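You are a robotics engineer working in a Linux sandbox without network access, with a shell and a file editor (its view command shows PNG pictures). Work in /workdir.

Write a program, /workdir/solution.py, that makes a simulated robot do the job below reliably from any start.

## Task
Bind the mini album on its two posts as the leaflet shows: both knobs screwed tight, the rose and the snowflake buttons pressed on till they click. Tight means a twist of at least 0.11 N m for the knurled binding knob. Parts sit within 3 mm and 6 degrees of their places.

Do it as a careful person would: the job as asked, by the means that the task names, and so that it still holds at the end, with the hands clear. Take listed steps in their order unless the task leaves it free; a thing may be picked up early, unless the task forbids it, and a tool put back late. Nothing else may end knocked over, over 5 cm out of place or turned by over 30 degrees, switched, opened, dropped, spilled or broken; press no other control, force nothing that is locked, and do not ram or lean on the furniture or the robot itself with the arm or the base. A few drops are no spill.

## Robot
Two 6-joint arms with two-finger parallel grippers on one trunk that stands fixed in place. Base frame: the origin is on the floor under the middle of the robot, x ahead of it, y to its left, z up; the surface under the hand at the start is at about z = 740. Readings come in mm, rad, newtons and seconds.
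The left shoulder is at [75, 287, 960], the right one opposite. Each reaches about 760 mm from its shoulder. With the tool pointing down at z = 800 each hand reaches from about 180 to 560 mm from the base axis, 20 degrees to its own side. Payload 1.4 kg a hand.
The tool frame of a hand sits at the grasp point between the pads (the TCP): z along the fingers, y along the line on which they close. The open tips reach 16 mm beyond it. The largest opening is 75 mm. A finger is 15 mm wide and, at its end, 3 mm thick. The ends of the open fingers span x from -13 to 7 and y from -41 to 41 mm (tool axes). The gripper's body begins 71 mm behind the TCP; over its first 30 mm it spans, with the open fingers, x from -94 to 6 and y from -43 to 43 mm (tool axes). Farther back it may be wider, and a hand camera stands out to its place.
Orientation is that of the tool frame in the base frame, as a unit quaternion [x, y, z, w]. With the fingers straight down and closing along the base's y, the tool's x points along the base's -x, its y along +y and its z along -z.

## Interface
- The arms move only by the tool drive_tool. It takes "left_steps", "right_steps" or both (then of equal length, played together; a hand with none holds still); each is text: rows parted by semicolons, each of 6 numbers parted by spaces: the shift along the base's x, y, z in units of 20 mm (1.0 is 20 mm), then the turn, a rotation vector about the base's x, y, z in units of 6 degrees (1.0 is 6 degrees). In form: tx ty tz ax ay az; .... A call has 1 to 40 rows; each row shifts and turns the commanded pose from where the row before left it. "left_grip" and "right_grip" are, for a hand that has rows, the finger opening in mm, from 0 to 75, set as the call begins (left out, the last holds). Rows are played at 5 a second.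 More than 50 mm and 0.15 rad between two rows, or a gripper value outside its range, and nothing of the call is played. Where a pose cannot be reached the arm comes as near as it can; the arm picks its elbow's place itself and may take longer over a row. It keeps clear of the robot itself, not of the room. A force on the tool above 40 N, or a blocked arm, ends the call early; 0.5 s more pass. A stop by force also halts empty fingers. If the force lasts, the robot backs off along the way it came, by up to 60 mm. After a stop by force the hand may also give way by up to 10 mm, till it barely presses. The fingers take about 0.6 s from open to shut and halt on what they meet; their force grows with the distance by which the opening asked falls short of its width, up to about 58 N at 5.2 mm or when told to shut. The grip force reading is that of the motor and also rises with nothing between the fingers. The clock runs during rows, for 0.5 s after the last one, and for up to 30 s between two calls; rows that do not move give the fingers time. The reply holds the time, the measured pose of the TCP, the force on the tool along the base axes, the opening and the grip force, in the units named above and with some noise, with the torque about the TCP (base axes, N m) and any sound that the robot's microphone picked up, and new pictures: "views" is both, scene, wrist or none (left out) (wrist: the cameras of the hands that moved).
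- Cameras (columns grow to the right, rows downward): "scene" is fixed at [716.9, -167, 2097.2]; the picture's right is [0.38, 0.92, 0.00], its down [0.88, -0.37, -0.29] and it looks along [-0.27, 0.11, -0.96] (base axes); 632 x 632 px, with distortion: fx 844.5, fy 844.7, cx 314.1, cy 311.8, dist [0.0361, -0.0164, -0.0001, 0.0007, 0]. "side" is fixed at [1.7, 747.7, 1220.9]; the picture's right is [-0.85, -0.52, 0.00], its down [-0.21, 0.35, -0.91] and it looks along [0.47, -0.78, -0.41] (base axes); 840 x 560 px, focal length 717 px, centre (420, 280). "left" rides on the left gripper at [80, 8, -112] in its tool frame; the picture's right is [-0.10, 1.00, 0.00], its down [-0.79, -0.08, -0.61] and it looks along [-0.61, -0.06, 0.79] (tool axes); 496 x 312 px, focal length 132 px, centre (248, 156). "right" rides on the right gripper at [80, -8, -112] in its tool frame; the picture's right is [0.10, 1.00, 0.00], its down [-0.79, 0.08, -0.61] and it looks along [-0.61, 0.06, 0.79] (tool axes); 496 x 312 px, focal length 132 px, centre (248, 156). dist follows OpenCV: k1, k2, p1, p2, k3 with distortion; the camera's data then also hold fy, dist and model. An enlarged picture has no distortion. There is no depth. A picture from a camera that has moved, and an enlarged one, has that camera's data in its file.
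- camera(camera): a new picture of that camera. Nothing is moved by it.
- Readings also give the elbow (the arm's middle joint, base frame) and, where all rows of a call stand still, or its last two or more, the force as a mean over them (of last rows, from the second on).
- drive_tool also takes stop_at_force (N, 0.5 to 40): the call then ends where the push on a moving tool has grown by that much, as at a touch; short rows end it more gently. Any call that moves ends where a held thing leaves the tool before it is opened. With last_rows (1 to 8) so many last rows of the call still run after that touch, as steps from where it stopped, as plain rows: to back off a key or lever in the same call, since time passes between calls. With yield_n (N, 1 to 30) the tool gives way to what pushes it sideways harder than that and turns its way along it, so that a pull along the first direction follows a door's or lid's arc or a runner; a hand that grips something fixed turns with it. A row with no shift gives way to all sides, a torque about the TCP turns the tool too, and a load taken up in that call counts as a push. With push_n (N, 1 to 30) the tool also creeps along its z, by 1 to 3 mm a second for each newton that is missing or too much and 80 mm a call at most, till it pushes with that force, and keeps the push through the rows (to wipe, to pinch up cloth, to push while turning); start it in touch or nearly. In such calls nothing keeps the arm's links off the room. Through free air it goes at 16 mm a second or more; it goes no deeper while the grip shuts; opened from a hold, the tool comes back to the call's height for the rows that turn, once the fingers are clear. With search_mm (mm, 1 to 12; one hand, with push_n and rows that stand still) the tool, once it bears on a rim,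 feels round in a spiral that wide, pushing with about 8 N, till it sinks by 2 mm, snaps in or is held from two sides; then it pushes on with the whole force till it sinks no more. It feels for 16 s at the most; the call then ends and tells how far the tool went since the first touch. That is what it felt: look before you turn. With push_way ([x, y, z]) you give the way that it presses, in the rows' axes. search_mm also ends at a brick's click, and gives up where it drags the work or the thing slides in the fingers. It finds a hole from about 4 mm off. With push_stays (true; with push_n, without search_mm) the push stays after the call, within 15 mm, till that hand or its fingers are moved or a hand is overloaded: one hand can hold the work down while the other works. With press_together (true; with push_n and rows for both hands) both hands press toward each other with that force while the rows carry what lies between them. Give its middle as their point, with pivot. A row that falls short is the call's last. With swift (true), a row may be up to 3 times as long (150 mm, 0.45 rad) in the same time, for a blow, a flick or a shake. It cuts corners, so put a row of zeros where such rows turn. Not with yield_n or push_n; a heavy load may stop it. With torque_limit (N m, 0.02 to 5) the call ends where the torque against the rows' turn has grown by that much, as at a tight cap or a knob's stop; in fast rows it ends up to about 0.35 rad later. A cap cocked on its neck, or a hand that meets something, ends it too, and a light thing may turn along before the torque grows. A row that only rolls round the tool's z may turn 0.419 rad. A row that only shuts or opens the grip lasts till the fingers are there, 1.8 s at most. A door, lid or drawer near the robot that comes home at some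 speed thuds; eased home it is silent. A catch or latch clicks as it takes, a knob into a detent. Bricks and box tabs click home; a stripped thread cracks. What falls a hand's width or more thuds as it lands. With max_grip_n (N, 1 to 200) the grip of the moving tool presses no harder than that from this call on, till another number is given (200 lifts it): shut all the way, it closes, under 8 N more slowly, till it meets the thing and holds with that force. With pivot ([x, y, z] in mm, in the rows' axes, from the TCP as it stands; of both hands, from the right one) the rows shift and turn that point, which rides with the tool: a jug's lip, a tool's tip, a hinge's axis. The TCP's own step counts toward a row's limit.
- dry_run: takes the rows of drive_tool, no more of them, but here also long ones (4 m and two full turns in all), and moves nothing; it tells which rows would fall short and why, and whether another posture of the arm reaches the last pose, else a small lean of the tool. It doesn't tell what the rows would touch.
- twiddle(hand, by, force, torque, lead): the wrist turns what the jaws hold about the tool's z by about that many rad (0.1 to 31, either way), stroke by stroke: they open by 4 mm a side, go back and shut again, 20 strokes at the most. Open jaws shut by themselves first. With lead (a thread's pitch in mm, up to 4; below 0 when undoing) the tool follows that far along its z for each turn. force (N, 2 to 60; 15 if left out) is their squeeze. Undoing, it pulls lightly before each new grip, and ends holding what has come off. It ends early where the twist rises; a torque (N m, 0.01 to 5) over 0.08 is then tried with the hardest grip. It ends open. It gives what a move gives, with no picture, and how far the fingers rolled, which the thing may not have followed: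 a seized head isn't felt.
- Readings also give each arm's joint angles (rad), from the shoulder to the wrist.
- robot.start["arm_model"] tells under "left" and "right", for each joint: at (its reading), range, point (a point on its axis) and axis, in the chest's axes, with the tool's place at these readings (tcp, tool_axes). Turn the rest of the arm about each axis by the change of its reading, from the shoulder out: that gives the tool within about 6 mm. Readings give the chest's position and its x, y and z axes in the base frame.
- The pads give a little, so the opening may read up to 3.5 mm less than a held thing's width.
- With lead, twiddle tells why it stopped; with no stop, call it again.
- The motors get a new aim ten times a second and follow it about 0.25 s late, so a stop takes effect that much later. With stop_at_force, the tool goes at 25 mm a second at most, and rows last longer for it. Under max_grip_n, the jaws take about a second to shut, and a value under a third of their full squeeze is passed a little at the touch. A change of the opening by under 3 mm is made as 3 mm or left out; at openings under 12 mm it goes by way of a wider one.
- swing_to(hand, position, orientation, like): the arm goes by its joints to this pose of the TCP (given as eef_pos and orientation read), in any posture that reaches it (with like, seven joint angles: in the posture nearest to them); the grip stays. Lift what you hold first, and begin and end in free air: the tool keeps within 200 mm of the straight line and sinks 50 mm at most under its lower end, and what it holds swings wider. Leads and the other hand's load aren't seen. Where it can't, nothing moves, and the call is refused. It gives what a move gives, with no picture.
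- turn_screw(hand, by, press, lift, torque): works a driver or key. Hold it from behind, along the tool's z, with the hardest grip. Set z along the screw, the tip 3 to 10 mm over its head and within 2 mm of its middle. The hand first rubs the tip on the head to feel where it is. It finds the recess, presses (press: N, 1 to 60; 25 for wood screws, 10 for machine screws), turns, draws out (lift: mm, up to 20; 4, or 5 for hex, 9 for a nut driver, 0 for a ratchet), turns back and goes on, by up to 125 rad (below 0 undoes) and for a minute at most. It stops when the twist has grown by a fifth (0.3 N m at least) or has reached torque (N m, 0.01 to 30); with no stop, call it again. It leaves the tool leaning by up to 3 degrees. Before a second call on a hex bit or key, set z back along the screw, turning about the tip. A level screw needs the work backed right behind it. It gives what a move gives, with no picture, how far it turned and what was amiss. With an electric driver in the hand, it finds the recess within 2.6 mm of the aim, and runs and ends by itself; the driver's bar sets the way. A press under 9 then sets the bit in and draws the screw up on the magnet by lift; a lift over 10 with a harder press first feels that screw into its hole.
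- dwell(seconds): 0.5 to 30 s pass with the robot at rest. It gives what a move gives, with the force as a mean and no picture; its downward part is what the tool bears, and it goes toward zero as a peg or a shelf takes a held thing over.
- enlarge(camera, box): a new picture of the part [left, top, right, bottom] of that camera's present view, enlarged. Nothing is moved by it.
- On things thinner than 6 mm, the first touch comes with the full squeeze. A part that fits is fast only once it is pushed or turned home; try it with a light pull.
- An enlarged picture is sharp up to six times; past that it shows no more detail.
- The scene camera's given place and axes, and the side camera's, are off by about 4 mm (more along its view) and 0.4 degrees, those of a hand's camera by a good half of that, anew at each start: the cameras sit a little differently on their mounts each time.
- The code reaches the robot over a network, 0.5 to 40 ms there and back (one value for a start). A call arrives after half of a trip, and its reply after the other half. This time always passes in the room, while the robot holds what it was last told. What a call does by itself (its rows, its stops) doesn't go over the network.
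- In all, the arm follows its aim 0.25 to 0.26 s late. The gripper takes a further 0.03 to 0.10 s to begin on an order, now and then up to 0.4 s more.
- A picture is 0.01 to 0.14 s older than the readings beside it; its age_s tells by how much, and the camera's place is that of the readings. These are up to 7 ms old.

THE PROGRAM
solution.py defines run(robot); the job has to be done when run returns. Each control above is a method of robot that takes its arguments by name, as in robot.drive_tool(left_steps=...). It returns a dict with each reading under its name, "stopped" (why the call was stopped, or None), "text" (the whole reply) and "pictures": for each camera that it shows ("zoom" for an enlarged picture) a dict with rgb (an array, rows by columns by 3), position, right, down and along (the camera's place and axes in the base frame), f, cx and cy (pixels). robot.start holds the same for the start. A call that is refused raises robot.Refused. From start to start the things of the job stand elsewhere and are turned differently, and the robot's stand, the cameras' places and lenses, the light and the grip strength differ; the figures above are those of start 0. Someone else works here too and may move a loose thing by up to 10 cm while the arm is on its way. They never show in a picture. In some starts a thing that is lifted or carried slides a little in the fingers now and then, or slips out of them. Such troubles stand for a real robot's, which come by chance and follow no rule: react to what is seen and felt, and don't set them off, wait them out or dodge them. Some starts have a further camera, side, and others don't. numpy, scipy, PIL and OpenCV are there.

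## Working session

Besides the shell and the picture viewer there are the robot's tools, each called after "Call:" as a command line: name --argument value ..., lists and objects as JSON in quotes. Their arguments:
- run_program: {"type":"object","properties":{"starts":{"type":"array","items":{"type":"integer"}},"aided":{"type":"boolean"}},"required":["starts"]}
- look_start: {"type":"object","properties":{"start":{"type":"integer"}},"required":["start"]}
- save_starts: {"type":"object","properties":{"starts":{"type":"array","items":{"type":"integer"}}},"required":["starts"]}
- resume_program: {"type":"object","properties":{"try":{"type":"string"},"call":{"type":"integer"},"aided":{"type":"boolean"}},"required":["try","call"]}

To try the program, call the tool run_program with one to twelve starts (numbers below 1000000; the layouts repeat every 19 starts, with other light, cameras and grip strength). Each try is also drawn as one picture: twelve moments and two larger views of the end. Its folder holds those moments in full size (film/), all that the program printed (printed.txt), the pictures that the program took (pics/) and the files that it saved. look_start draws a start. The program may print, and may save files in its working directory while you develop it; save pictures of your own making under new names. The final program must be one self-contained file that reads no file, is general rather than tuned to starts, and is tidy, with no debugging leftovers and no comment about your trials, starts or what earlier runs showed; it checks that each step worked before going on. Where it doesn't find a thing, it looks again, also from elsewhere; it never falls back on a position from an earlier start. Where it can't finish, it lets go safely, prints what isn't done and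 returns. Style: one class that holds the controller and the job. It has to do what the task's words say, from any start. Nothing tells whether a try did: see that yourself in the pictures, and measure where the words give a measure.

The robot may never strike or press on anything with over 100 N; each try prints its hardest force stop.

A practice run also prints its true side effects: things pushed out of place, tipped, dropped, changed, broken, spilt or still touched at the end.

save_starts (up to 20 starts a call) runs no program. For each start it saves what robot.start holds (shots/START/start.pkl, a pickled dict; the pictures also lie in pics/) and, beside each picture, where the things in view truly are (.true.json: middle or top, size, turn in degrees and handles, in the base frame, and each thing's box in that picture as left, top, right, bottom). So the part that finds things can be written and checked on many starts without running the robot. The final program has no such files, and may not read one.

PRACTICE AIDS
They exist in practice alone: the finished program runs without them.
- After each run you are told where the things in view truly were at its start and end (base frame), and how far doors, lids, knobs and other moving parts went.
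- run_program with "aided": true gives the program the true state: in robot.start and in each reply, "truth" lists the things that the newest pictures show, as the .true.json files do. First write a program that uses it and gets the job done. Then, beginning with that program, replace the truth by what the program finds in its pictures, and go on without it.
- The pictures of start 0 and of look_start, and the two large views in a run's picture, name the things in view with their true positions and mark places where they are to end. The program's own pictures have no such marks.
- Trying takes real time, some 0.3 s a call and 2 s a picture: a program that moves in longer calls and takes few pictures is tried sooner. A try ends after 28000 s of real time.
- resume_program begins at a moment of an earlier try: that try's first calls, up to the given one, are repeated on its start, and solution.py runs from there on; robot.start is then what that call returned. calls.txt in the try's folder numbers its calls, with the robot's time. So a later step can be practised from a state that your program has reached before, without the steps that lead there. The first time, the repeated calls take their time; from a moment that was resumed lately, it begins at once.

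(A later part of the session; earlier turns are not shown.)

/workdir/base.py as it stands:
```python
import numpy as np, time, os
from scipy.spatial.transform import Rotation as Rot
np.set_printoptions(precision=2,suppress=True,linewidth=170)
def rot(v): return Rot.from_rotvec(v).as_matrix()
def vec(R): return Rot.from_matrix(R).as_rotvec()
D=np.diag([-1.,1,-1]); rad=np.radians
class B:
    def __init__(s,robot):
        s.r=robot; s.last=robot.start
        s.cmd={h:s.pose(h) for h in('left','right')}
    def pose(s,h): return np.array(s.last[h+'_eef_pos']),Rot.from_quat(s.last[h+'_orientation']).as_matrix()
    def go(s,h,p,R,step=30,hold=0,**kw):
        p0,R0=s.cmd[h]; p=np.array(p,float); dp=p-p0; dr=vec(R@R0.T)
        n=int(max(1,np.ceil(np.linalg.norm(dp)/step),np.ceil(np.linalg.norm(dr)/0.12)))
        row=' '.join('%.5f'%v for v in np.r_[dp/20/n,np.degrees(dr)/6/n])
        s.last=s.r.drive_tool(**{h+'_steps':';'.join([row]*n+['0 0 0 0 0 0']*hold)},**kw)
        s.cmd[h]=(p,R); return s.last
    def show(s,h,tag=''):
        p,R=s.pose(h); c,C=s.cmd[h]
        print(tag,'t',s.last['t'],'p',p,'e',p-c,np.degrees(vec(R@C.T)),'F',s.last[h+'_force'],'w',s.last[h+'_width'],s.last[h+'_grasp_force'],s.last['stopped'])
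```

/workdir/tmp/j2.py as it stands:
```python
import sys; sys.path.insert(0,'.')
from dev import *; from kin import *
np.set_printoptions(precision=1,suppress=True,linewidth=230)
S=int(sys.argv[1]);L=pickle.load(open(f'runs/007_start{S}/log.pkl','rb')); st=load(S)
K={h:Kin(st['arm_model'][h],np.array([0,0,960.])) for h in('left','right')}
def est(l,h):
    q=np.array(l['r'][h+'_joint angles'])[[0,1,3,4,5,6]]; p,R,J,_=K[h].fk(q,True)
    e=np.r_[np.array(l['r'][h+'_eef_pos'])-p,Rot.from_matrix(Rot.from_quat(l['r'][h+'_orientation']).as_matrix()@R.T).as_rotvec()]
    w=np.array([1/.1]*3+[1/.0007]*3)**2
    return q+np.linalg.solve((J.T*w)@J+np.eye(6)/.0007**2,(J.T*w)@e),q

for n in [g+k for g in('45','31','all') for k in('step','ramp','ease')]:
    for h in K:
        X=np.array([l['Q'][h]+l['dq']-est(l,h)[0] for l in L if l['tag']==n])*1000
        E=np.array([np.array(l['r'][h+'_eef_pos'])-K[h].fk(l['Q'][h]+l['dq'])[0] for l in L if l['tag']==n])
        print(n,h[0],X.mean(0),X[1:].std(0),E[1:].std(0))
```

Call:
run_program --starts '[1,2,3,4]'

```text
start 1: the program ran to its end; ended at 112 s after 68 calls; force stops 0; side effects: none; picture: runs/007_start1/film.png
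truly, at the start (base frame, mm): purple album page middle [504.0, 192.0, 755.0], turned -94.0 degrees; spacer strip middle [465.0, -275.0, 754.0], turned -89.0 degrees; teal album page middle [619.0, 47.0, 755.0], turned -93.0 degrees; spacer strip middle [511.0, -275.0, 754.0], turned -92.0 degrees; white album page middle [447.0, 47.0, 755.0], turned -89.0 degrees; spacer strip middle [557.0, -275.0, 754.0], turned -90.0 degrees; red album page middle [590.0, 183.0, 755.0], turned -97.0 degrees; spacer strip middle [603.0, -275.0, 754.0], turned -88.0 degrees; green album page middle [419.0, 201.0, 755.0], turned -93.0 degrees; spacer strip middle [649.0, -275.0, 754.0], turned -91.0 degrees; album front cover middle [536.0, 47.0, 756.0], turned -92.0 degrees; knurled binding knob middle [645.0, -123.0, 747.0], turned 35.0 degrees; knurled binding knob middle [374.0, -291.0, 747.0], turned -24.0 degrees; paper rose middle [354.0, 64.0, 747.0], turned 139.0 degrees; snowflake button middle [455.0, -363.0, 744.0], turned 87.0 degrees; snowflake button middle [417.0, -240.0, 744.0], turned -58.0 degrees
truly, at the end (base frame, mm): purple album page middle [504.0, 192.0, 755.0], turned -94.0 degrees; spacer strip middle [465.0, -275.0, 754.0], turned -89.0 degrees; teal album page middle [619.0, 47.0, 755.0], turned -93.0 degrees; spacer strip middle [511.0, -275.0, 754.0], turned -92.0 degrees; white album page middle [447.0, 47.0, 755.0], turned -89.0 degrees; spacer strip middle [557.0, -275.0, 754.0], turned -90.0 degrees; red album page middle [590.0, 183.0, 755.0], turned -97.0 degrees; spacer strip middle [603.0, -275.0, 754.0], turned -88.0 degrees; green album page middle [419.0, 201.0, 755.0], turned -93.0 degrees; spacer strip middle [649.0, -275.0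, 754.0], turned -91.0 degrees; album front cover middle [536.0, 47.0, 756.0], turned -92.0 degrees; knurled binding knob middle [645.0, -123.0, 747.0], turned 35.0 degrees; knurled binding knob middle [374.0, -291.0, 747.0], turned -24.0 degrees; paper rose middle [354.0, 64.0, 747.0], turned 139.0 degrees; snowflake button middle [455.0, -363.0, 744.0], turned 87.0 degrees; snowflake button middle [417.0, -240.0, 744.0], turned -58.0 degrees

start 2: the program ran to its end; ended at 112 s after 68 calls; force stops 0; side effects: none; picture: runs/007_start2/film.png
truly, at the start (base frame, mm): purple album page middle [491.0, 361.0, 755.0], turned -87.0 degrees; spacer strip middle [375.0, -120.0, 754.0], turned -85.0 degrees; teal album page middle [480.0, 225.0, 755.0], turned -86.0 degrees; spacer strip middle [421.0, -117.0, 754.0], turned -88.0 degrees; white album page middle [310.0, 203.0, 755.0], turned -82.0 degrees; spacer strip middle [467.0, -114.0, 754.0], turned -86.0 degrees; red album page middle [577.0, 363.0, 755.0], turned -90.0 degrees; spacer strip middle [513.0, -111.0, 754.0], turned -84.0 degrees; green album page middle [405.0, 359.0, 755.0], turned -86.0 degrees; spacer strip middle [559.0, -108.0, 754.0], turned -87.0 degrees; album front cover middle [398.0, 214.0, 756.0], turned -85.0 degrees; knurled binding knob middle [337.0, 78.0, 747.0], turned 76.0 degrees; knurled binding knob middle [371.0, -261.0, 747.0], turned 156.0 degrees; paper rose middle [316.0, -210.0, 747.0], turned 98.0 degrees; snowflake button middle [452.0, -245.0, 744.0], turned 10.0 degrees; snowflake button middle [631.0, -195.0, 744.0], turned -98.0 degrees
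truly, at the end (base frame, mm): purple album page middle [491.0, 361.0, 755.0], turned -87.0 degrees; spacer strip middle [375.0, -120.0, 754.0], turned -85.0 degrees; teal album page middle [480.0, 225.0, 755.0], turned -86.0 degrees; spacer strip middle [421.0, -117.0, 754.0], turned -88.0 degrees; white album page middle [310.0, 203.0, 755.0], turned -82.0 degrees; spacer strip middle [467.0, -114.0, 754.0], turned -86.0 degrees; red album page middle [577.0, 363.0, 755.0], turned -90.0 degrees; spacer strip middle [513.0, -111.0, 754.0], turned -84.0 degrees; green album page middle [405.0, 359.0, 755.0], turned -86.0 degrees; spacer strip middle [559.0, -108.0, 754.0], turned -87.0 degrees; album front cover middle [398.0, 214.0, 756.0], turned -85.0 degrees; knurled binding knob middle [337.0, 78.0, 747.0], turned 76.0 degrees; knurled binding knob middle [371.0, -261.0, 747.0], turned 156.0 degrees; paper rose middle [316.0, -210.0, 747.0], turned 98.0 degrees; snowflake button middle [452.0, -245.0, 744.0], turned 10.0 degrees; snowflake button middle [631.0, -195.0, 744.0], turned -98.0 degrees

start 3: the program ran to its end; ended at 112 s after 68 calls; force stops 0; side effects: none; picture: runs/007_start3/film.png
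truly, at the start (base frame, mm): purple album page middle [402.0, 284.0, 755.0], turned -85.0 degrees; spacer strip middle [309.0, -213.0, 754.0], turned -79.0 degrees; teal album page middle [505.0, 152.0, 755.0], turned -93.0 degrees; spacer strip middle [354.0, -204.0, 754.0], turned -82.0 degrees; white album page middle [333.0, 150.0, 755.0], turned -89.0 degrees; spacer strip middle [400.0, -196.0, 754.0], turned -80.0 degrees; red album page middle [488.0, 288.0, 755.0], turned -88.0 degrees; spacer strip middle [445.0, -188.0, 754.0], turned -78.0 degrees; green album page middle [316.0, 280.0, 755.0], turned -84.0 degrees; spacer strip middle [490.0, -179.0, 754.0], turned -81.0 degrees; album front cover middle [422.0, 151.0, 756.0], turned -92.0 degrees; knurled binding knob middle [549.0, -297.0, 747.0], turned 147.0 degrees; knurled binding knob middle [263.0, -90.0, 747.0], turned 63.0 degrees; paper rose middle [317.0, 59.0, 747.0], turned 142.0 degrees; snowflake button middle [550.0, -91.0, 744.0], turned -45.0 degrees; snowflake button middle [310.0, -81.0, 744.0], turned 43.0 degrees
truly, at the end (base frame, mm): purple album page middle [402.0, 284.0, 755.0], turned -85.0 degrees; spacer strip middle [309.0, -213.0, 754.0], turned -79.0 degrees; teal album page middle [505.0, 152.0, 755.0], turned -93.0 degrees; spacer strip middle [354.0, -204.0, 754.0], turned -82.0 degrees; white album page middle [333.0, 150.0, 755.0], turned -89.0 degrees; spacer strip middle [400.0, -196.0, 754.0], turned -80.0 degrees; red album page middle [488.0, 288.0, 755.0], turned -88.0 degrees; spacer strip middle [445.0, -188.0, 754.0], turned -78.0 degrees; green album page middle [316.0, 280.0, 755.0], turned -84.0 degrees; spacer strip middle [490.0, -179.0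, 754.0], turned -81.0 degrees; album front cover middle [422.0, 151.0, 756.0], turned -92.0 degrees; knurled binding knob middle [549.0, -297.0, 747.0], turned 147.0 degrees; knurled binding knob middle [263.0, -90.0, 747.0], turned 63.0 degrees; paper rose middle [317.0, 59.0, 747.0], turned 142.0 degrees; snowflake button middle [550.0, -91.0, 744.0], turned -45.0 degrees; snowflake button middle [310.0, -81.0, 744.0], turned 43.0 degrees

start 4: the program ran to its end; ended at 112 s after 68 calls; force stops 0; side effects: none; picture: runs/007_start4/film.png
truly, at the start (base frame, mm): purple album page middle [463.0, 313.0, 755.0], turned -86.0 degrees; spacer strip middle [371.0, -160.0, 754.0], turned -88.0 degrees; teal album page middle [519.0, 147.0, 755.0], turned -93.0 degrees; spacer strip middle [417.0, -159.0, 754.0], turned -91.0 degrees; white album page middle [347.0, 147.0, 755.0], turned -89.0 degrees; spacer strip middle [463.0, -158.0, 754.0], turned -89.0 degrees; red album page middle [549.0, 317.0, 755.0], turned -89.0 degrees; spacer strip middle [509.0, -158.0, 754.0], turned -87.0 degrees; green album page middle [377.0, 310.0, 755.0], turned -85.0 degrees; spacer strip middle [555.0, -157.0, 754.0], turned -90.0 degrees; album front cover middle [436.0, 147.0, 756.0], turned -92.0 degrees; knurled binding knob middle [539.0, 54.0, 747.0], turned 52.0 degrees; knurled binding knob middle [343.0, 8.0, 747.0], turned -14.0 degrees; paper rose middle [270.0, 58.0, 747.0], turned 148.0 degrees; snowflake button middle [421.0, -243.0, 744.0], turned -31.0 degrees; snowflake button middle [485.0, -283.0, 744.0], turned 119.0 degrees
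truly, at the end (base frame, mm): purple album page middle [463.0, 313.0, 755.0], turned -86.0 degrees; spacer strip middle [371.0, -160.0, 754.0], turned -88.0 degrees; teal album page middle [519.0, 147.0, 755.0], turned -93.0 degrees; spacer strip middle [417.0, -159.0, 754.0], turned -91.0 degrees; white album page middle [347.0, 147.0, 755.0], turned -89.0 degrees; spacer strip middle [463.0, -158.0, 754.0], turned -89.0 degrees; red album page middle [549.0, 317.0, 755.0], turned -89.0 degrees; spacer strip middle [509.0, -158.0, 754.0], turned -87.0 degrees; green album page middle [377.0, 310.0, 755.0], turned -85.0 degrees; spacer strip middle [555.0, -157.0, 754.0], turned -90.0 degrees; album front cover middle [436.0, 147.0, 756.0], turned -92.0 degrees; knurled binding knob middle [539.0, 54.0, 747.0], turned 52.0 degrees; knurled binding knob middle [343.0, 8.0, 747.0], turned -14.0 degrees; paper rose middle [270.0, 58.0, 747.0], turned 148.0 degrees; snowflake button middle [421.0, -243.0, 744.0], turned -31.0 degrees; snowflake button middle [485.0, -283.0, 744.0], turned 119.0 degrees
```

```bash
cd /workdir; ls -la --time-style=full-iso runs/007*/{log.pkl,solution.py} | cut -c30-; python3 tmp/j2.py 1;  python3 tmp/j2.py 3
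```

```text
5 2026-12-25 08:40:16.422941736 +0000 runs/007_start1/log.pkl
5 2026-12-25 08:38:37.226121033 +0000 runs/007_start1/solution.py
5 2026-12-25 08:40:14.566941672 +0000 runs/007_start2/log.pkl
5 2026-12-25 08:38:37.725132381 +0000 runs/007_start2/solution.py
5 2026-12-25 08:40:14.481588147 +0000 runs/007_start3/log.pkl
5 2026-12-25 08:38:38.168333166 +0000 runs/007_start3/solution.py
5 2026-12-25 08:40:18.344410238 +0000 runs/007_start4/log.pkl
5 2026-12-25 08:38:36.699824302 +0000 runs/007_start4/solution.py
45step l [0.6 0.8 5.  2.1 4.6 9.8] [0.4 0.7 4.4 7.1 1.6 2.2] [1.  0.3 0.8]
45step r [-0.4  5.  -2.7  8.3  5.4  4. ] [1.2 0.4 1.2 2.8 1.5 1.2] [0.6 0.3 0.2]
45ramp l [ 1.2  0.9 -1.1  7.7  9.3 10.5] [1.3 0.5 1.6 3.4 2.3 1.8] [0.6 0.5 0.1]
45ramp r [-0.2  4.5 -3.7 10.1  6.2  5.6] [1.5 0.6 2.5 3.5 2.6 3.3] [0.6 0.4 0.7]
45ease l [ 1.4  1.2 -4.1  8.4  8.8 11.3] [0.7 0.4 1.6 3.1 2.1 1.5] [0.4 0.4 0.5]
45ease r [-0.   4.6 -3.4 11.1  7.3  7. ] [1.3 0.3 2.3 3.6 1.9 2.5] [0.9 0.3 0.7]
31step l [ 6.9  3.5  0.   6.9 -1.3  1.5] [2.8 0.7 5.4 3.  0.5 1.2] [1.  1.4 1.3]
31step r [ 8.2  0.8  2.2  0.4 -0.6 -1.8] [0.5 0.7 4.1 3.5 0.8 0.8] [0.7 0.3 1.1]
31ramp l [6.  1.5 5.3 0.9 0.4 1.8] [1.3 1.4 4.7 3.6 0.7 1.1] [1.  0.5 1.3]
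31ramp r [ 5.3  1.3  2.4  0.7  1.  -1.8] [1.  0.6 5.6 1.6 0.5 1.5] [1.3 0.6 1.7]
31ease l [ 3.4 -1.2 10.2 -1.7  0.   1.7] [1.4 1.3 3.2 2.4 0.6 0.6] [0.6 0.7 0.5]
31ease r [ 4.9  1.3  2.2 -2.7  0.1 -0.7] [1.1 0.3 5.4 3.  0.6 1.3] [1.1 0.6 1.4]
allstep l [ 5.6 10.5 -5.7  1.3  5.   9. ] [2.2 3.7 7.3 3.8 1.8 4.1] [0.9 0.9 0.7]
allstep r [  4.4  19.3 -11.6   2.9   4.    4.1] [1.2 3.2 3.9 2.  1.4 2.4] [0.9 0.4 0.7]
allramp l [  3.8  13.3 -11.    7.7   6.6   8.6] [1.4 5.  9.8 5.8 3.2 0.5] [1.  0.3 0.6]
allramp r [ 5.  16.  -6.1  1.4  8.   5.8] [2.3 3.9 4.2 2.9 1.7 1.9] [0.5 0.9 1. ]
allease l [ 1.9  8.6 -3.9  3.4  6.1  7.5] [1.6 4.9 8.1 5.  2.7 2.5] [0.5 0.6 0.5]
allease r [ 4.1 14.2 -6.3  1.9  7.8  7.2] [1.4 4.4 6.1 5.2 2.3 1.7] [0.4 0.5 1. ]
45step l [-1.3 -1.7 -1.1  4.6  7.1  7.8] [1.3 0.5 5.8 6.7 1.2 2.7] [0.8 0.9 1.5]
45step r [-0.5 -3.1  5.   3.6  6.1  8.2] [1.8 0.4 2.7 3.2 2.  2.5] [0.9 0.7 0.8]
45ramp l [-0.3 -1.  -9.1  4.9  9.9  8.6] [1.3 0.5 4.3 3.5 2.1 2.7] [1.1 0.7 1.1]
45ramp r [ 0.1 -3.   3.4  7.9  8.9  9.4] [0.9 0.2 2.2 3.9 1.8 1.5] [1.1 0.3 0.7]
45ease l [ 1.   0.  -6.8  6.4  9.1  9.7] [1.3 0.6 3.8 5.  2.  2.4] [1.  0.6 1.2]
45ease r [ 0.9 -3.   1.9  7.9  7.5 10.1] [0.7 0.4 0.7 5.7 1.9 1.4] [1.2 0.3 0.2]
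31step l [11.8 -2.7  7.8 -4.5  1.2  4.8] [2.3 2.2 6.2 2.5 1.1 0.8] [1.1 1.  2. ]
31step r [ 7.3 -3.  10.3 -0.9  0.5 -1.3] [1.8 0.4 5.3 2.6 0.3 0.6] [1.5 0.7 1.4]
31ramp l [ 8.4 -5.9 -0.   2.3  1.1  2.7] [1.8 0.7 3.5 2.3 0.4 1. ] [0.7 0.9 1.2]
31ramp r [ 5.5 -3.3 14.6 -2.5  0.5 -1. ] [1.4 0.3 4.6 2.5 0.8 0.7] [1.1 0.5 1.3]
31ease l [ 7.3 -3.6  4.7 -2.6  1.4  2.7] [0.8 0.4 4.2 2.8 0.5 0.8] [1.1 0.4 1.3]
31ease r [ 5.6 -3.7 16.3 -8.1  0.8 -0.8] [0.9 0.3 5.1 2.3 0.5 0.4] [1.1 0.5 1.4]
allstep l [  8.4  16.6 -11.1   7.    6.2   9. ] [1.7 1.9 6.7 2.7 1.9 3.1] [1.  0.6 1.6]
allstep r [ 8.2  9.9  2.7 -4.8  5.8  9.7] [0.7 3.3 3.8 2.2 1.9 1.6] [0.5 0.3 0.8]
allramp l [  7.7  15.8 -10.2   5.8  11.3  10. ] [1.3 4.2 5.9 3.3 2.  1.6] [0.5 0.5 0.8]
allramp r [ 5.7 13.9 -6.9  4.   7.9  9.1] [2.2 3.3 4.3 2.2 2.  3.1] [0.7 0.8 0.7]
allease l [ 5.9 14.8 -4.4  0.9 10.8 11.1] [2.  3.5 4.4 3.  3.4 0.7] [0.7 0.5 0.9]
allease r [ 3.6 10.1 -0.7 -0.6  6.1  9. ] [1.5 3.6 4.3 2.8 1.3 1.3] [0.5 0.6 0.9]
```

```bash
cd /workdir && ls && cat vis.py kin.py base.py dev.py
```

```text
__pycache__
base.py
dev.py
kin.py
mont.py
pics
runs
shots
solution.py
start0
tmp
vis.py
import numpy as np, cv2
from scipy.spatial.transform import Rotation as Rot
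def rot(v): return Rot.from_rotvec(v).as_matrix()
def vec(R): return Rot.from_matrix(R).as_rotvec()
def frame(p=(0,0,0),R=None):
    T=np.eye(4); T[:3,3]=p
    if R is not None: T[:3,:3]=R
    return T
def inv(T): return frame(-T[:3,:3].T@T[:3,3],T[:3,:3].T)
def put(T,P): return np.asarray(P,float)@T[:3,:3].T+T[:3,3]
def twist(x): return frame(x[:3],rot(x[3:]))
def untwist(T): return np.r_[T[:3,3],vec(T[:3,:3])]
def campose(p): return frame(p['position'],Rot.from_matrix(np.column_stack([p['right'],p['down'],p['along']])).as_matrix())
def pix(p,C):
    z=np.maximum(C[...,2],1e-3); x,y=C[...,0]/z,C[...,1]/z
    if 'dist' in p:
        k1,k2,p1,p2,k3=p['dist']; r=np.minimum(x*x+y*y,1.5); g=1+k1*r+k2*r*r+k3*r**3
        x,y=x*g+2*p1*x*y+p2*(r+2*x*x), y*g+p1*(r+2*y*y)+2*p2*x*y
    return np.stack([p['cx']-.5+p['f']*x,p['cy']-.5+p.get('fy',p['f'])*y],-1)
def sample(img,uv):
    uv=uv.astype(np.float32); return cv2.remap(img,uv[...,0],uv[...,1],cv2.INTER_LINEAR,borderMode=cv2.BORDER_REPLICATE)
# edge rows: x y z nx ny drop radius wr wg wb weight
def edge(a,b,z,drop=0,w=(0,0,0),weight=1,step=2.5):
    a,b=np.array(a,float),np.array(b,float); L=np.linalg.norm(b-a); n=max(2,int(L/step)); t=(b-a)/L
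    P=a+np.outer((np.arange(n)+.5)/n,b-a)
    return np.array([[*p,z,t[1],-t[0],drop,0,*w,weight] for p in P])
def rect(x0,x1,y0,y1,z,cut=1,**kw):
    return np.vstack([edge((x0+cut,y0),(x1-cut,y0),z,**kw),edge((x1,y0+cut),(x1,y1-cut),z,**kw),edge((x1-cut,y1),(x0+cut,y1),z,**kw),edge((x0,y1-cut),(x0,y0+cut),z,**kw)])
def ring(x,y,z,r,n=16,drop=0,w=(0,0,0),weight=1):
    a=np.arange(n)*2*np.pi/n
    return np.array([[x+abs(r)*np.cos(t),y+abs(r)*np.sin(t),z,np.sign(r)*np.cos(t),np.sign(r)*np.sin(t),drop,0,*w,weight] for t in a])
def rod(x,y,z0,z1,r,w=(0,0,1),weight=1,step=2):
    return np.array([[x,y,z,0,0,0,s*r,*w,weight] for z in np.arange(z0,z1,step) for s in(1,-1)])
def contour(M,eye):
    P=M[:,:3].copy(); N=np.c_[M[:,3:5],np.zeros(len(M))]; T=np.c_[-M[:,4],M[:,3],np.zeros(len(M))]
    v=eye-P
    P[:,2]-=M[:,5]*((v*N).sum(1)>0)
    k=M[:,6]!=0
    if k.any():
        n=np.c_[-v[k,1],v[k,0],np.zeros(k.sum())]; n/=np.linalg.norm(n,axis=1)[:,None]
        P[k]+=n*M[k,6:7]; N[k]=n*np.sign(M[k,6:7]); T[k]=(0,0,1)
    return P,N,T
def outline(p,M,T):
    P,N,G=contour(M,inv(T)[:3,3]); C=put(T,P); uv=pix(p,C)
    t=pix(p,put(T,P+.1*G))-uv; t/=np.linalg.norm(t,axis=1)[:,None]+1e-12
    n=np.c_[t[:,1],-t[:,0]]; n*=np.sign(((pix(p,put(T,P+.1*N))-uv)*n).sum(1))[:,None]
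    return P,uv,n,t
def seek(p,img,M,T,reach,hidden=None):
    P,uv,n,t=outline(p,M,T); H,W=img.shape[:2]
    s=np.arange(-reach-2,reach+2.01,.5)
    prof=sum(sample(img,uv[:,None]+s[None,:,None]*n[:,None]+k*t[:,None]) for k in(-1,0,1))/3
    g=(prof[:,4:]-prof[:,:-4])/2; s=s[2:-2]; lum=(prof[:,4:]+prof[:,:-4]).mean(2)/2
    w=M[:,7:10]; signed=np.abs(w).sum(1)>0
    m=np.where(signed[:,None],np.einsum('nsc,nc->ns',g,w),np.linalg.norm(g,axis=2)/1.7)
    peak=(m[:,1:-1]>=m[:,:-2])&(m[:,1:-1]>m[:,2:])&(m[:,1:-1]>2.0)
    off=s[1:-1]+.25*(m[:,:-2]-m[:,2:])/np.minimum(m[:,:-2]-2*m[:,1:-1]+m[:,2:],-1e-6)
    ok=(uv[:,0]>3)&(uv[:,0]<W-4)&(uv[:,1]>3)&(uv[:,1]<H-4)
    if hidden is not None: ok&=sample(hidden,uv[:,None])[:,0]==0
    return P,uv,n,off,np.where(peak,m[:,1:-1],0),ok
def fit(p,M,T,info=None,T0=None,reaches=(8,5,3,2,2),hidden=None):
    img=cv2.GaussianBlur(p['rgb'].astype(np.float32),(0,0),.6)
    T0=T if T0 is None else T0; info=np.diag([1e-3]*3+[10]*3) if info is None else info
    for reach in reaches:
        P,uv,n,off,m,ok=seek(p,img,M,T,reach,hidden); sc=max(.45,reach/4)
        J=np.stack([((pix(p,put(T@twist(e*h),P))-uv)*n).sum(1)/h for e,h in zip(np.eye(6),[.01]*3+[1e-4]*3)],1)
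        x=np.zeros(6); x0=untwist(inv(T)@T0); rows=np.arange(len(P))
        for it in range(6):
            d=off-(J@x)[:,None]; k=np.argmax(np.sqrt(m)/(1+(d/(2*sc))**2),1)
            r=d[rows,k]; mk=m[rows,k]
            w=ok*M[:,10]*mk/(mk+6)/(1+(r/sc)**2)**2
            A=(J.T*w)@J/(2*sc)**2
            x=x+np.linalg.solve(A+info,(J.T*w)@r/(2*sc)**2+info@(x0-x))
        T=T@twist(x)
    good=ok&(mk>0)&(np.abs(r)<1)
    return dict(T=T,info=A,share=good.sum()/max(ok.sum(),1),n=int(good.sum()),rms=float(np.sqrt((w*r*r).sum()/max(w.sum(),1e-6))),uv=uv,nrm=n,r=r,w=w,ok=ok,good=good,J=J)
def flat(p,T,hx,hy,res):
    X,Y=np.meshgrid(np.arange(-hx,hx+1e-6,res),np.arange(-hy,hy+1e-6,res),indexing='ij')
    uv=pix(p,put(T,np.stack([X,Y,0*X],-1))); H,W=p['rgb'].shape[:2]
    inside=(uv[...,0]>0)&(uv[...,0]<W-1)&(uv[...,1]>0)&(uv[...,1]<H-1)
    return uv,inside
def coarse(p,M,T,z,span,yaws,res=1.0,hidden=None):
    M=M[(M[:,6]==0)]; eye=inv(T)[:3,3]; P,N,G=contour(M,eye)
    P=eye+(P-eye)*((z-eye[2])/(P[:,2]-eye[2]))[:,None]
    R=np.ceil(np.linalg.norm(P[:,:2],axis=1).max()/res+2)*res; span=np.ceil(span/res)*res; half=R+span
    uv,inside=flat(p,T@frame((0,0,z)),half,half,res)
    if hidden is not None: inside&=sample(hidden,uv)==0
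    im=cv2.GaussianBlur(sample(p['rgb'].astype(np.float32),uv),(0,0),.8)
    gx,gy=cv2.Sobel(im,-1,0,1)/8,cv2.Sobel(im,-1,1,0)/8
    a,b,e=(gx*gx-gy*gy).sum(2),2*(gx*gy).sum(2),(gx*gx+gy*gy).sum(2)
    F=cv2.GaussianBlur((np.dstack([a,b])*(inside/(e+60))[...,None]).astype(np.float32),(0,0),.8)
    best=(-9,)
    for yaw in yaws:
        Q=P@rot([0,0,yaw]).T; th=2*(np.arctan2(N[:,1],N[:,0])+yaw); k=np.rint((Q[:,:2]+R)/res).astype(int)
        tpl=np.zeros((int(round(2*R/res))+1,)*2+(2,),np.float32); np.add.at(tpl,(k[:,0],k[:,1]),np.c_[np.cos(th),np.sin(th)]*M[:,10:11])
        S=cv2.matchTemplate(F,tpl,cv2.TM_CCORR)/M[:,10].sum(); i,j=np.unravel_index(S.argmax(),S.shape)
        if S[i,j]>best[0]: best=(S[i,j],T@frame((i*res-span,j*res-span,0),rot([0,0,yaw])))
    return best
def draw(p,f,k=2):
    im=cv2.resize(p['rgb'],None,fx=k,fy=k,interpolation=cv2.INTER_CUBIC)
    for uv,ok,g in zip(f['uv'],f['ok'],f['good']):
        if ok: cv2.circle(im,tuple(np.rint(((uv+.5)*k-.5)*8).astype(int).tolist()),6,(0,255,0) if g else (255,0,0),-1,cv2.LINE_AA,3)
    return im
FINGER=np.array([(x,y,z) for x,z,t in((7,16.5,3),(-7,16.5,3),(8,-10,9),(-33,-10,9),(12,-72,32),(-95,-72,32),(-60,-38,20)) for y in(0,t)],float)
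def shade(p,solids,grow=2):
    m=np.zeros(p['rgb'].shape[:2],np.uint8)
    for C in solids: cv2.fillConvexPoly(m,cv2.convexHull(np.rint(np.clip(pix(p,C),-5e3,5e3)).astype(np.int32)),255)
    return cv2.dilate(m,np.ones((2*grow+1,)*2,np.uint8))
def fingers(Tct,width): return [put(Tct,(FINGER+(0,width/2,0))*(1,s,1)) for s in(1,-1)]
import numpy as np
from scipy.spatial.transform import Rotation as Rot
def rot(v): return Rot.from_rotvec(v).as_matrix()
class Kin:
    def __init__(s,m,chest):
        k=[0,1,3,4,5,6]
        s.at=np.array(m['at'])[k]; s.rng=np.array(m['range'])[k]; s.pt=np.array(m['point'])[k]+chest
        s.ax=np.array(m['axis'])[k]; s.ax/=np.linalg.norm(s.ax,axis=1)[:,None]
        s.p0=np.array(m['tcp'])+chest; s.R0=Rot.from_matrix(np.array(m['tool_axes']).T).as_matrix()
    def fk(s,q,jac=False):
        R=np.eye(3);t=np.zeros(3);A=[];P=[]
        for i in range(6):
            A.append(R@s.ax[i]);P.append(R@s.pt[i]+t)
            r=rot(s.ax[i]*(q[i]-s.at[i])); t=t+R@(s.pt[i]-r@s.pt[i]); R=R@r
        p=R@s.p0+t; R=R@s.R0
        if not jac: return p,R
        A=np.array(A);P=np.array(P)
        return p,R,np.vstack([np.cross(A,p-P).T,A.T]),P
    def ik(s,p,R,q=None,n=40):
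        q=s.at.copy() if q is None else q.copy()
        for _ in range(n):
            pp,RR,J,_=s.fk(q,True)
            e=np.r_[p-pp,200*Rot.from_matrix(R@RR.T).as_rotvec()]
            if np.linalg.norm(e)<0.05: break
            J=J.copy();J[3:]*=200
            d=np.linalg.solve(J.T@J+25*np.eye(6),J.T@e)
            q=np.clip(q+d/max(1,np.abs(d).max()/0.4),s.rng[:,0],s.rng[:,1])
        return q,np.linalg.norm(e)
import numpy as np, time, os
from scipy.spatial.transform import Rotation as Rot
np.set_printoptions(precision=2,suppress=True,linewidth=170)
def rot(v): return Rot.from_rotvec(v).as_matrix()
def vec(R): return Rot.from_matrix(R).as_rotvec()
D=np.diag([-1.,1,-1]); rad=np.radians
class B:
    def __init__(s,robot):
        s.r=robot; s.last=robot.start
        s.cmd={h:s.pose(h) for h in('left','right')}
    def pose(s,h): return np.array(s.last[h+'_eef_pos']),Rot.from_quat(s.last[h+'_orientation']).as_matrix()
    def go(s,h,p,R,step=30,hold=0,**kw):
        p0,R0=s.cmd[h]; p=np.array(p,float); dp=p-p0; dr=vec(R@R0.T)
        n=int(max(1,np.ceil(np.linalg.norm(dp)/step),np.ceil(np.linalg.norm(dr)/0.12)))
        row=' '.join('%.5f'%v for v in np.r_[dp/20/n,np.degrees(dr)/6/n])
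        s.last=s.r.drive_tool(**{h+'_steps':';'.join([row]*n+['0 0 0 0 0 0']*hold)},**kw)
        s.cmd[h]=(p,R); return s.last
    def show(s,h,tag=''):
        p,R=s.pose(h); c,C=s.cmd[h]
        print(tag,'t',s.last['t'],'p',p,'e',p-c,np.degrees(vec(R@C.T)),'F',s.last[h+'_force'],'w',s.last[h+'_width'],s.last[h+'_grasp_force'],s.last['stopped'])
import numpy as np, cv2, json, glob, pickle
def load(s): return pickle.load(open(f'shots/{s}/start.pkl','rb'))
def truth(s):
    T={}
    for f in glob.glob(f'shots/{s}/pics/*.true.json'):
        for t in json.load(open(f))['things']: T[(t['name'],tuple(t['centre']))]=t
    return list(T.values())
def proj(p,P):
    d=np.asarray(P,float)-p['position']
    z=d@np.asarray(p['along']); x=d@np.asarray(p['right'])/z; y=d@np.asarray(p['down'])/z
    if 'dist' in p:
        k1,k2,p1,p2,k3=p['dist']; r=x*x+y*y; g=1+k1*r+k2*r*r+k3*r**3
        x,y=x*g+2*p1*x*y+p2*(r+2*x*x), y*g+p1*(r+2*y*y)+2*p2*x*y
    return np.stack([p['cx']+p['f']*x,p['cy']+p.get('fy',p['f'])*y],-1)
def ortho(p,z,x0=180,x1=760,y0=-460,y1=460,res=1.0):
    xs=np.arange(x1,x0,-res);ys=np.arange(y1,y0,-res)
    X,Y=np.meshgrid(xs,ys,indexing='ij')
    uv=proj(p,np.stack([X,Y,np.full_like(X,z)],-1)).astype(np.float32)-0.5
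    return cv2.remap(p['rgb'],uv[...,0],uv[...,1],cv2.INTER_LINEAR),X,Y
def pic(path):
    from PIL import Image
    p=json.load(open(path[:-4]+'.json'))
    p={k:(np.array(v) if isinstance(v,list) else v) for k,v in p.items()}
    p['rgb']=np.array(Image.open(path).convert('RGB')); return p
def save(path,im): cv2.imwrite(path,np.ascontiguousarray(im[...,::-1]))
def patch(p,c,yaw,z,hx,hy,res=0.1):
    # rows: local +x up ; cols: local +y left
    a=np.radians(yaw); xs=np.arange(hx,-hx-1e-6,-res); ys=np.arange(hy,-hy-1e-6,-res)
    U,V=np.meshgrid(xs,ys,indexing='ij')
    P=np.stack([c[0]+U*np.cos(a)-V*np.sin(a),c[1]+U*np.sin(a)+V*np.cos(a),np.full_like(U,z)],-1)
    uv=proj(p,P).astype(np.float32)-0.5
    return cv2.remap(p['rgb'],uv[...,0],uv[...,1],cv2.INTER_CUBIC)
def grid(im,res,step=10):
    im=im.copy(); h,w=im.shape[:2]; k=int(round(step/res))
    for r in range(h//2%k,h,k): im[r,::4]=(255,0,0)
    for c in range(w//2%k,w,k): im[::4,c]=(255,0,0)
    return im
def ray(p,uv):
    d=np.asarray(p['along'])+(uv[0]-p['cx'])/p['f']*np.asarray(p['right'])+(uv[1]-p['cy'])/p['f']*np.asarray(p['down']); return d/np.linalg.norm(d)
def onz(p,uv,z):
    d=ray(p,uv); return p['position']+d*(z-p['position'][2])/d[2]
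```

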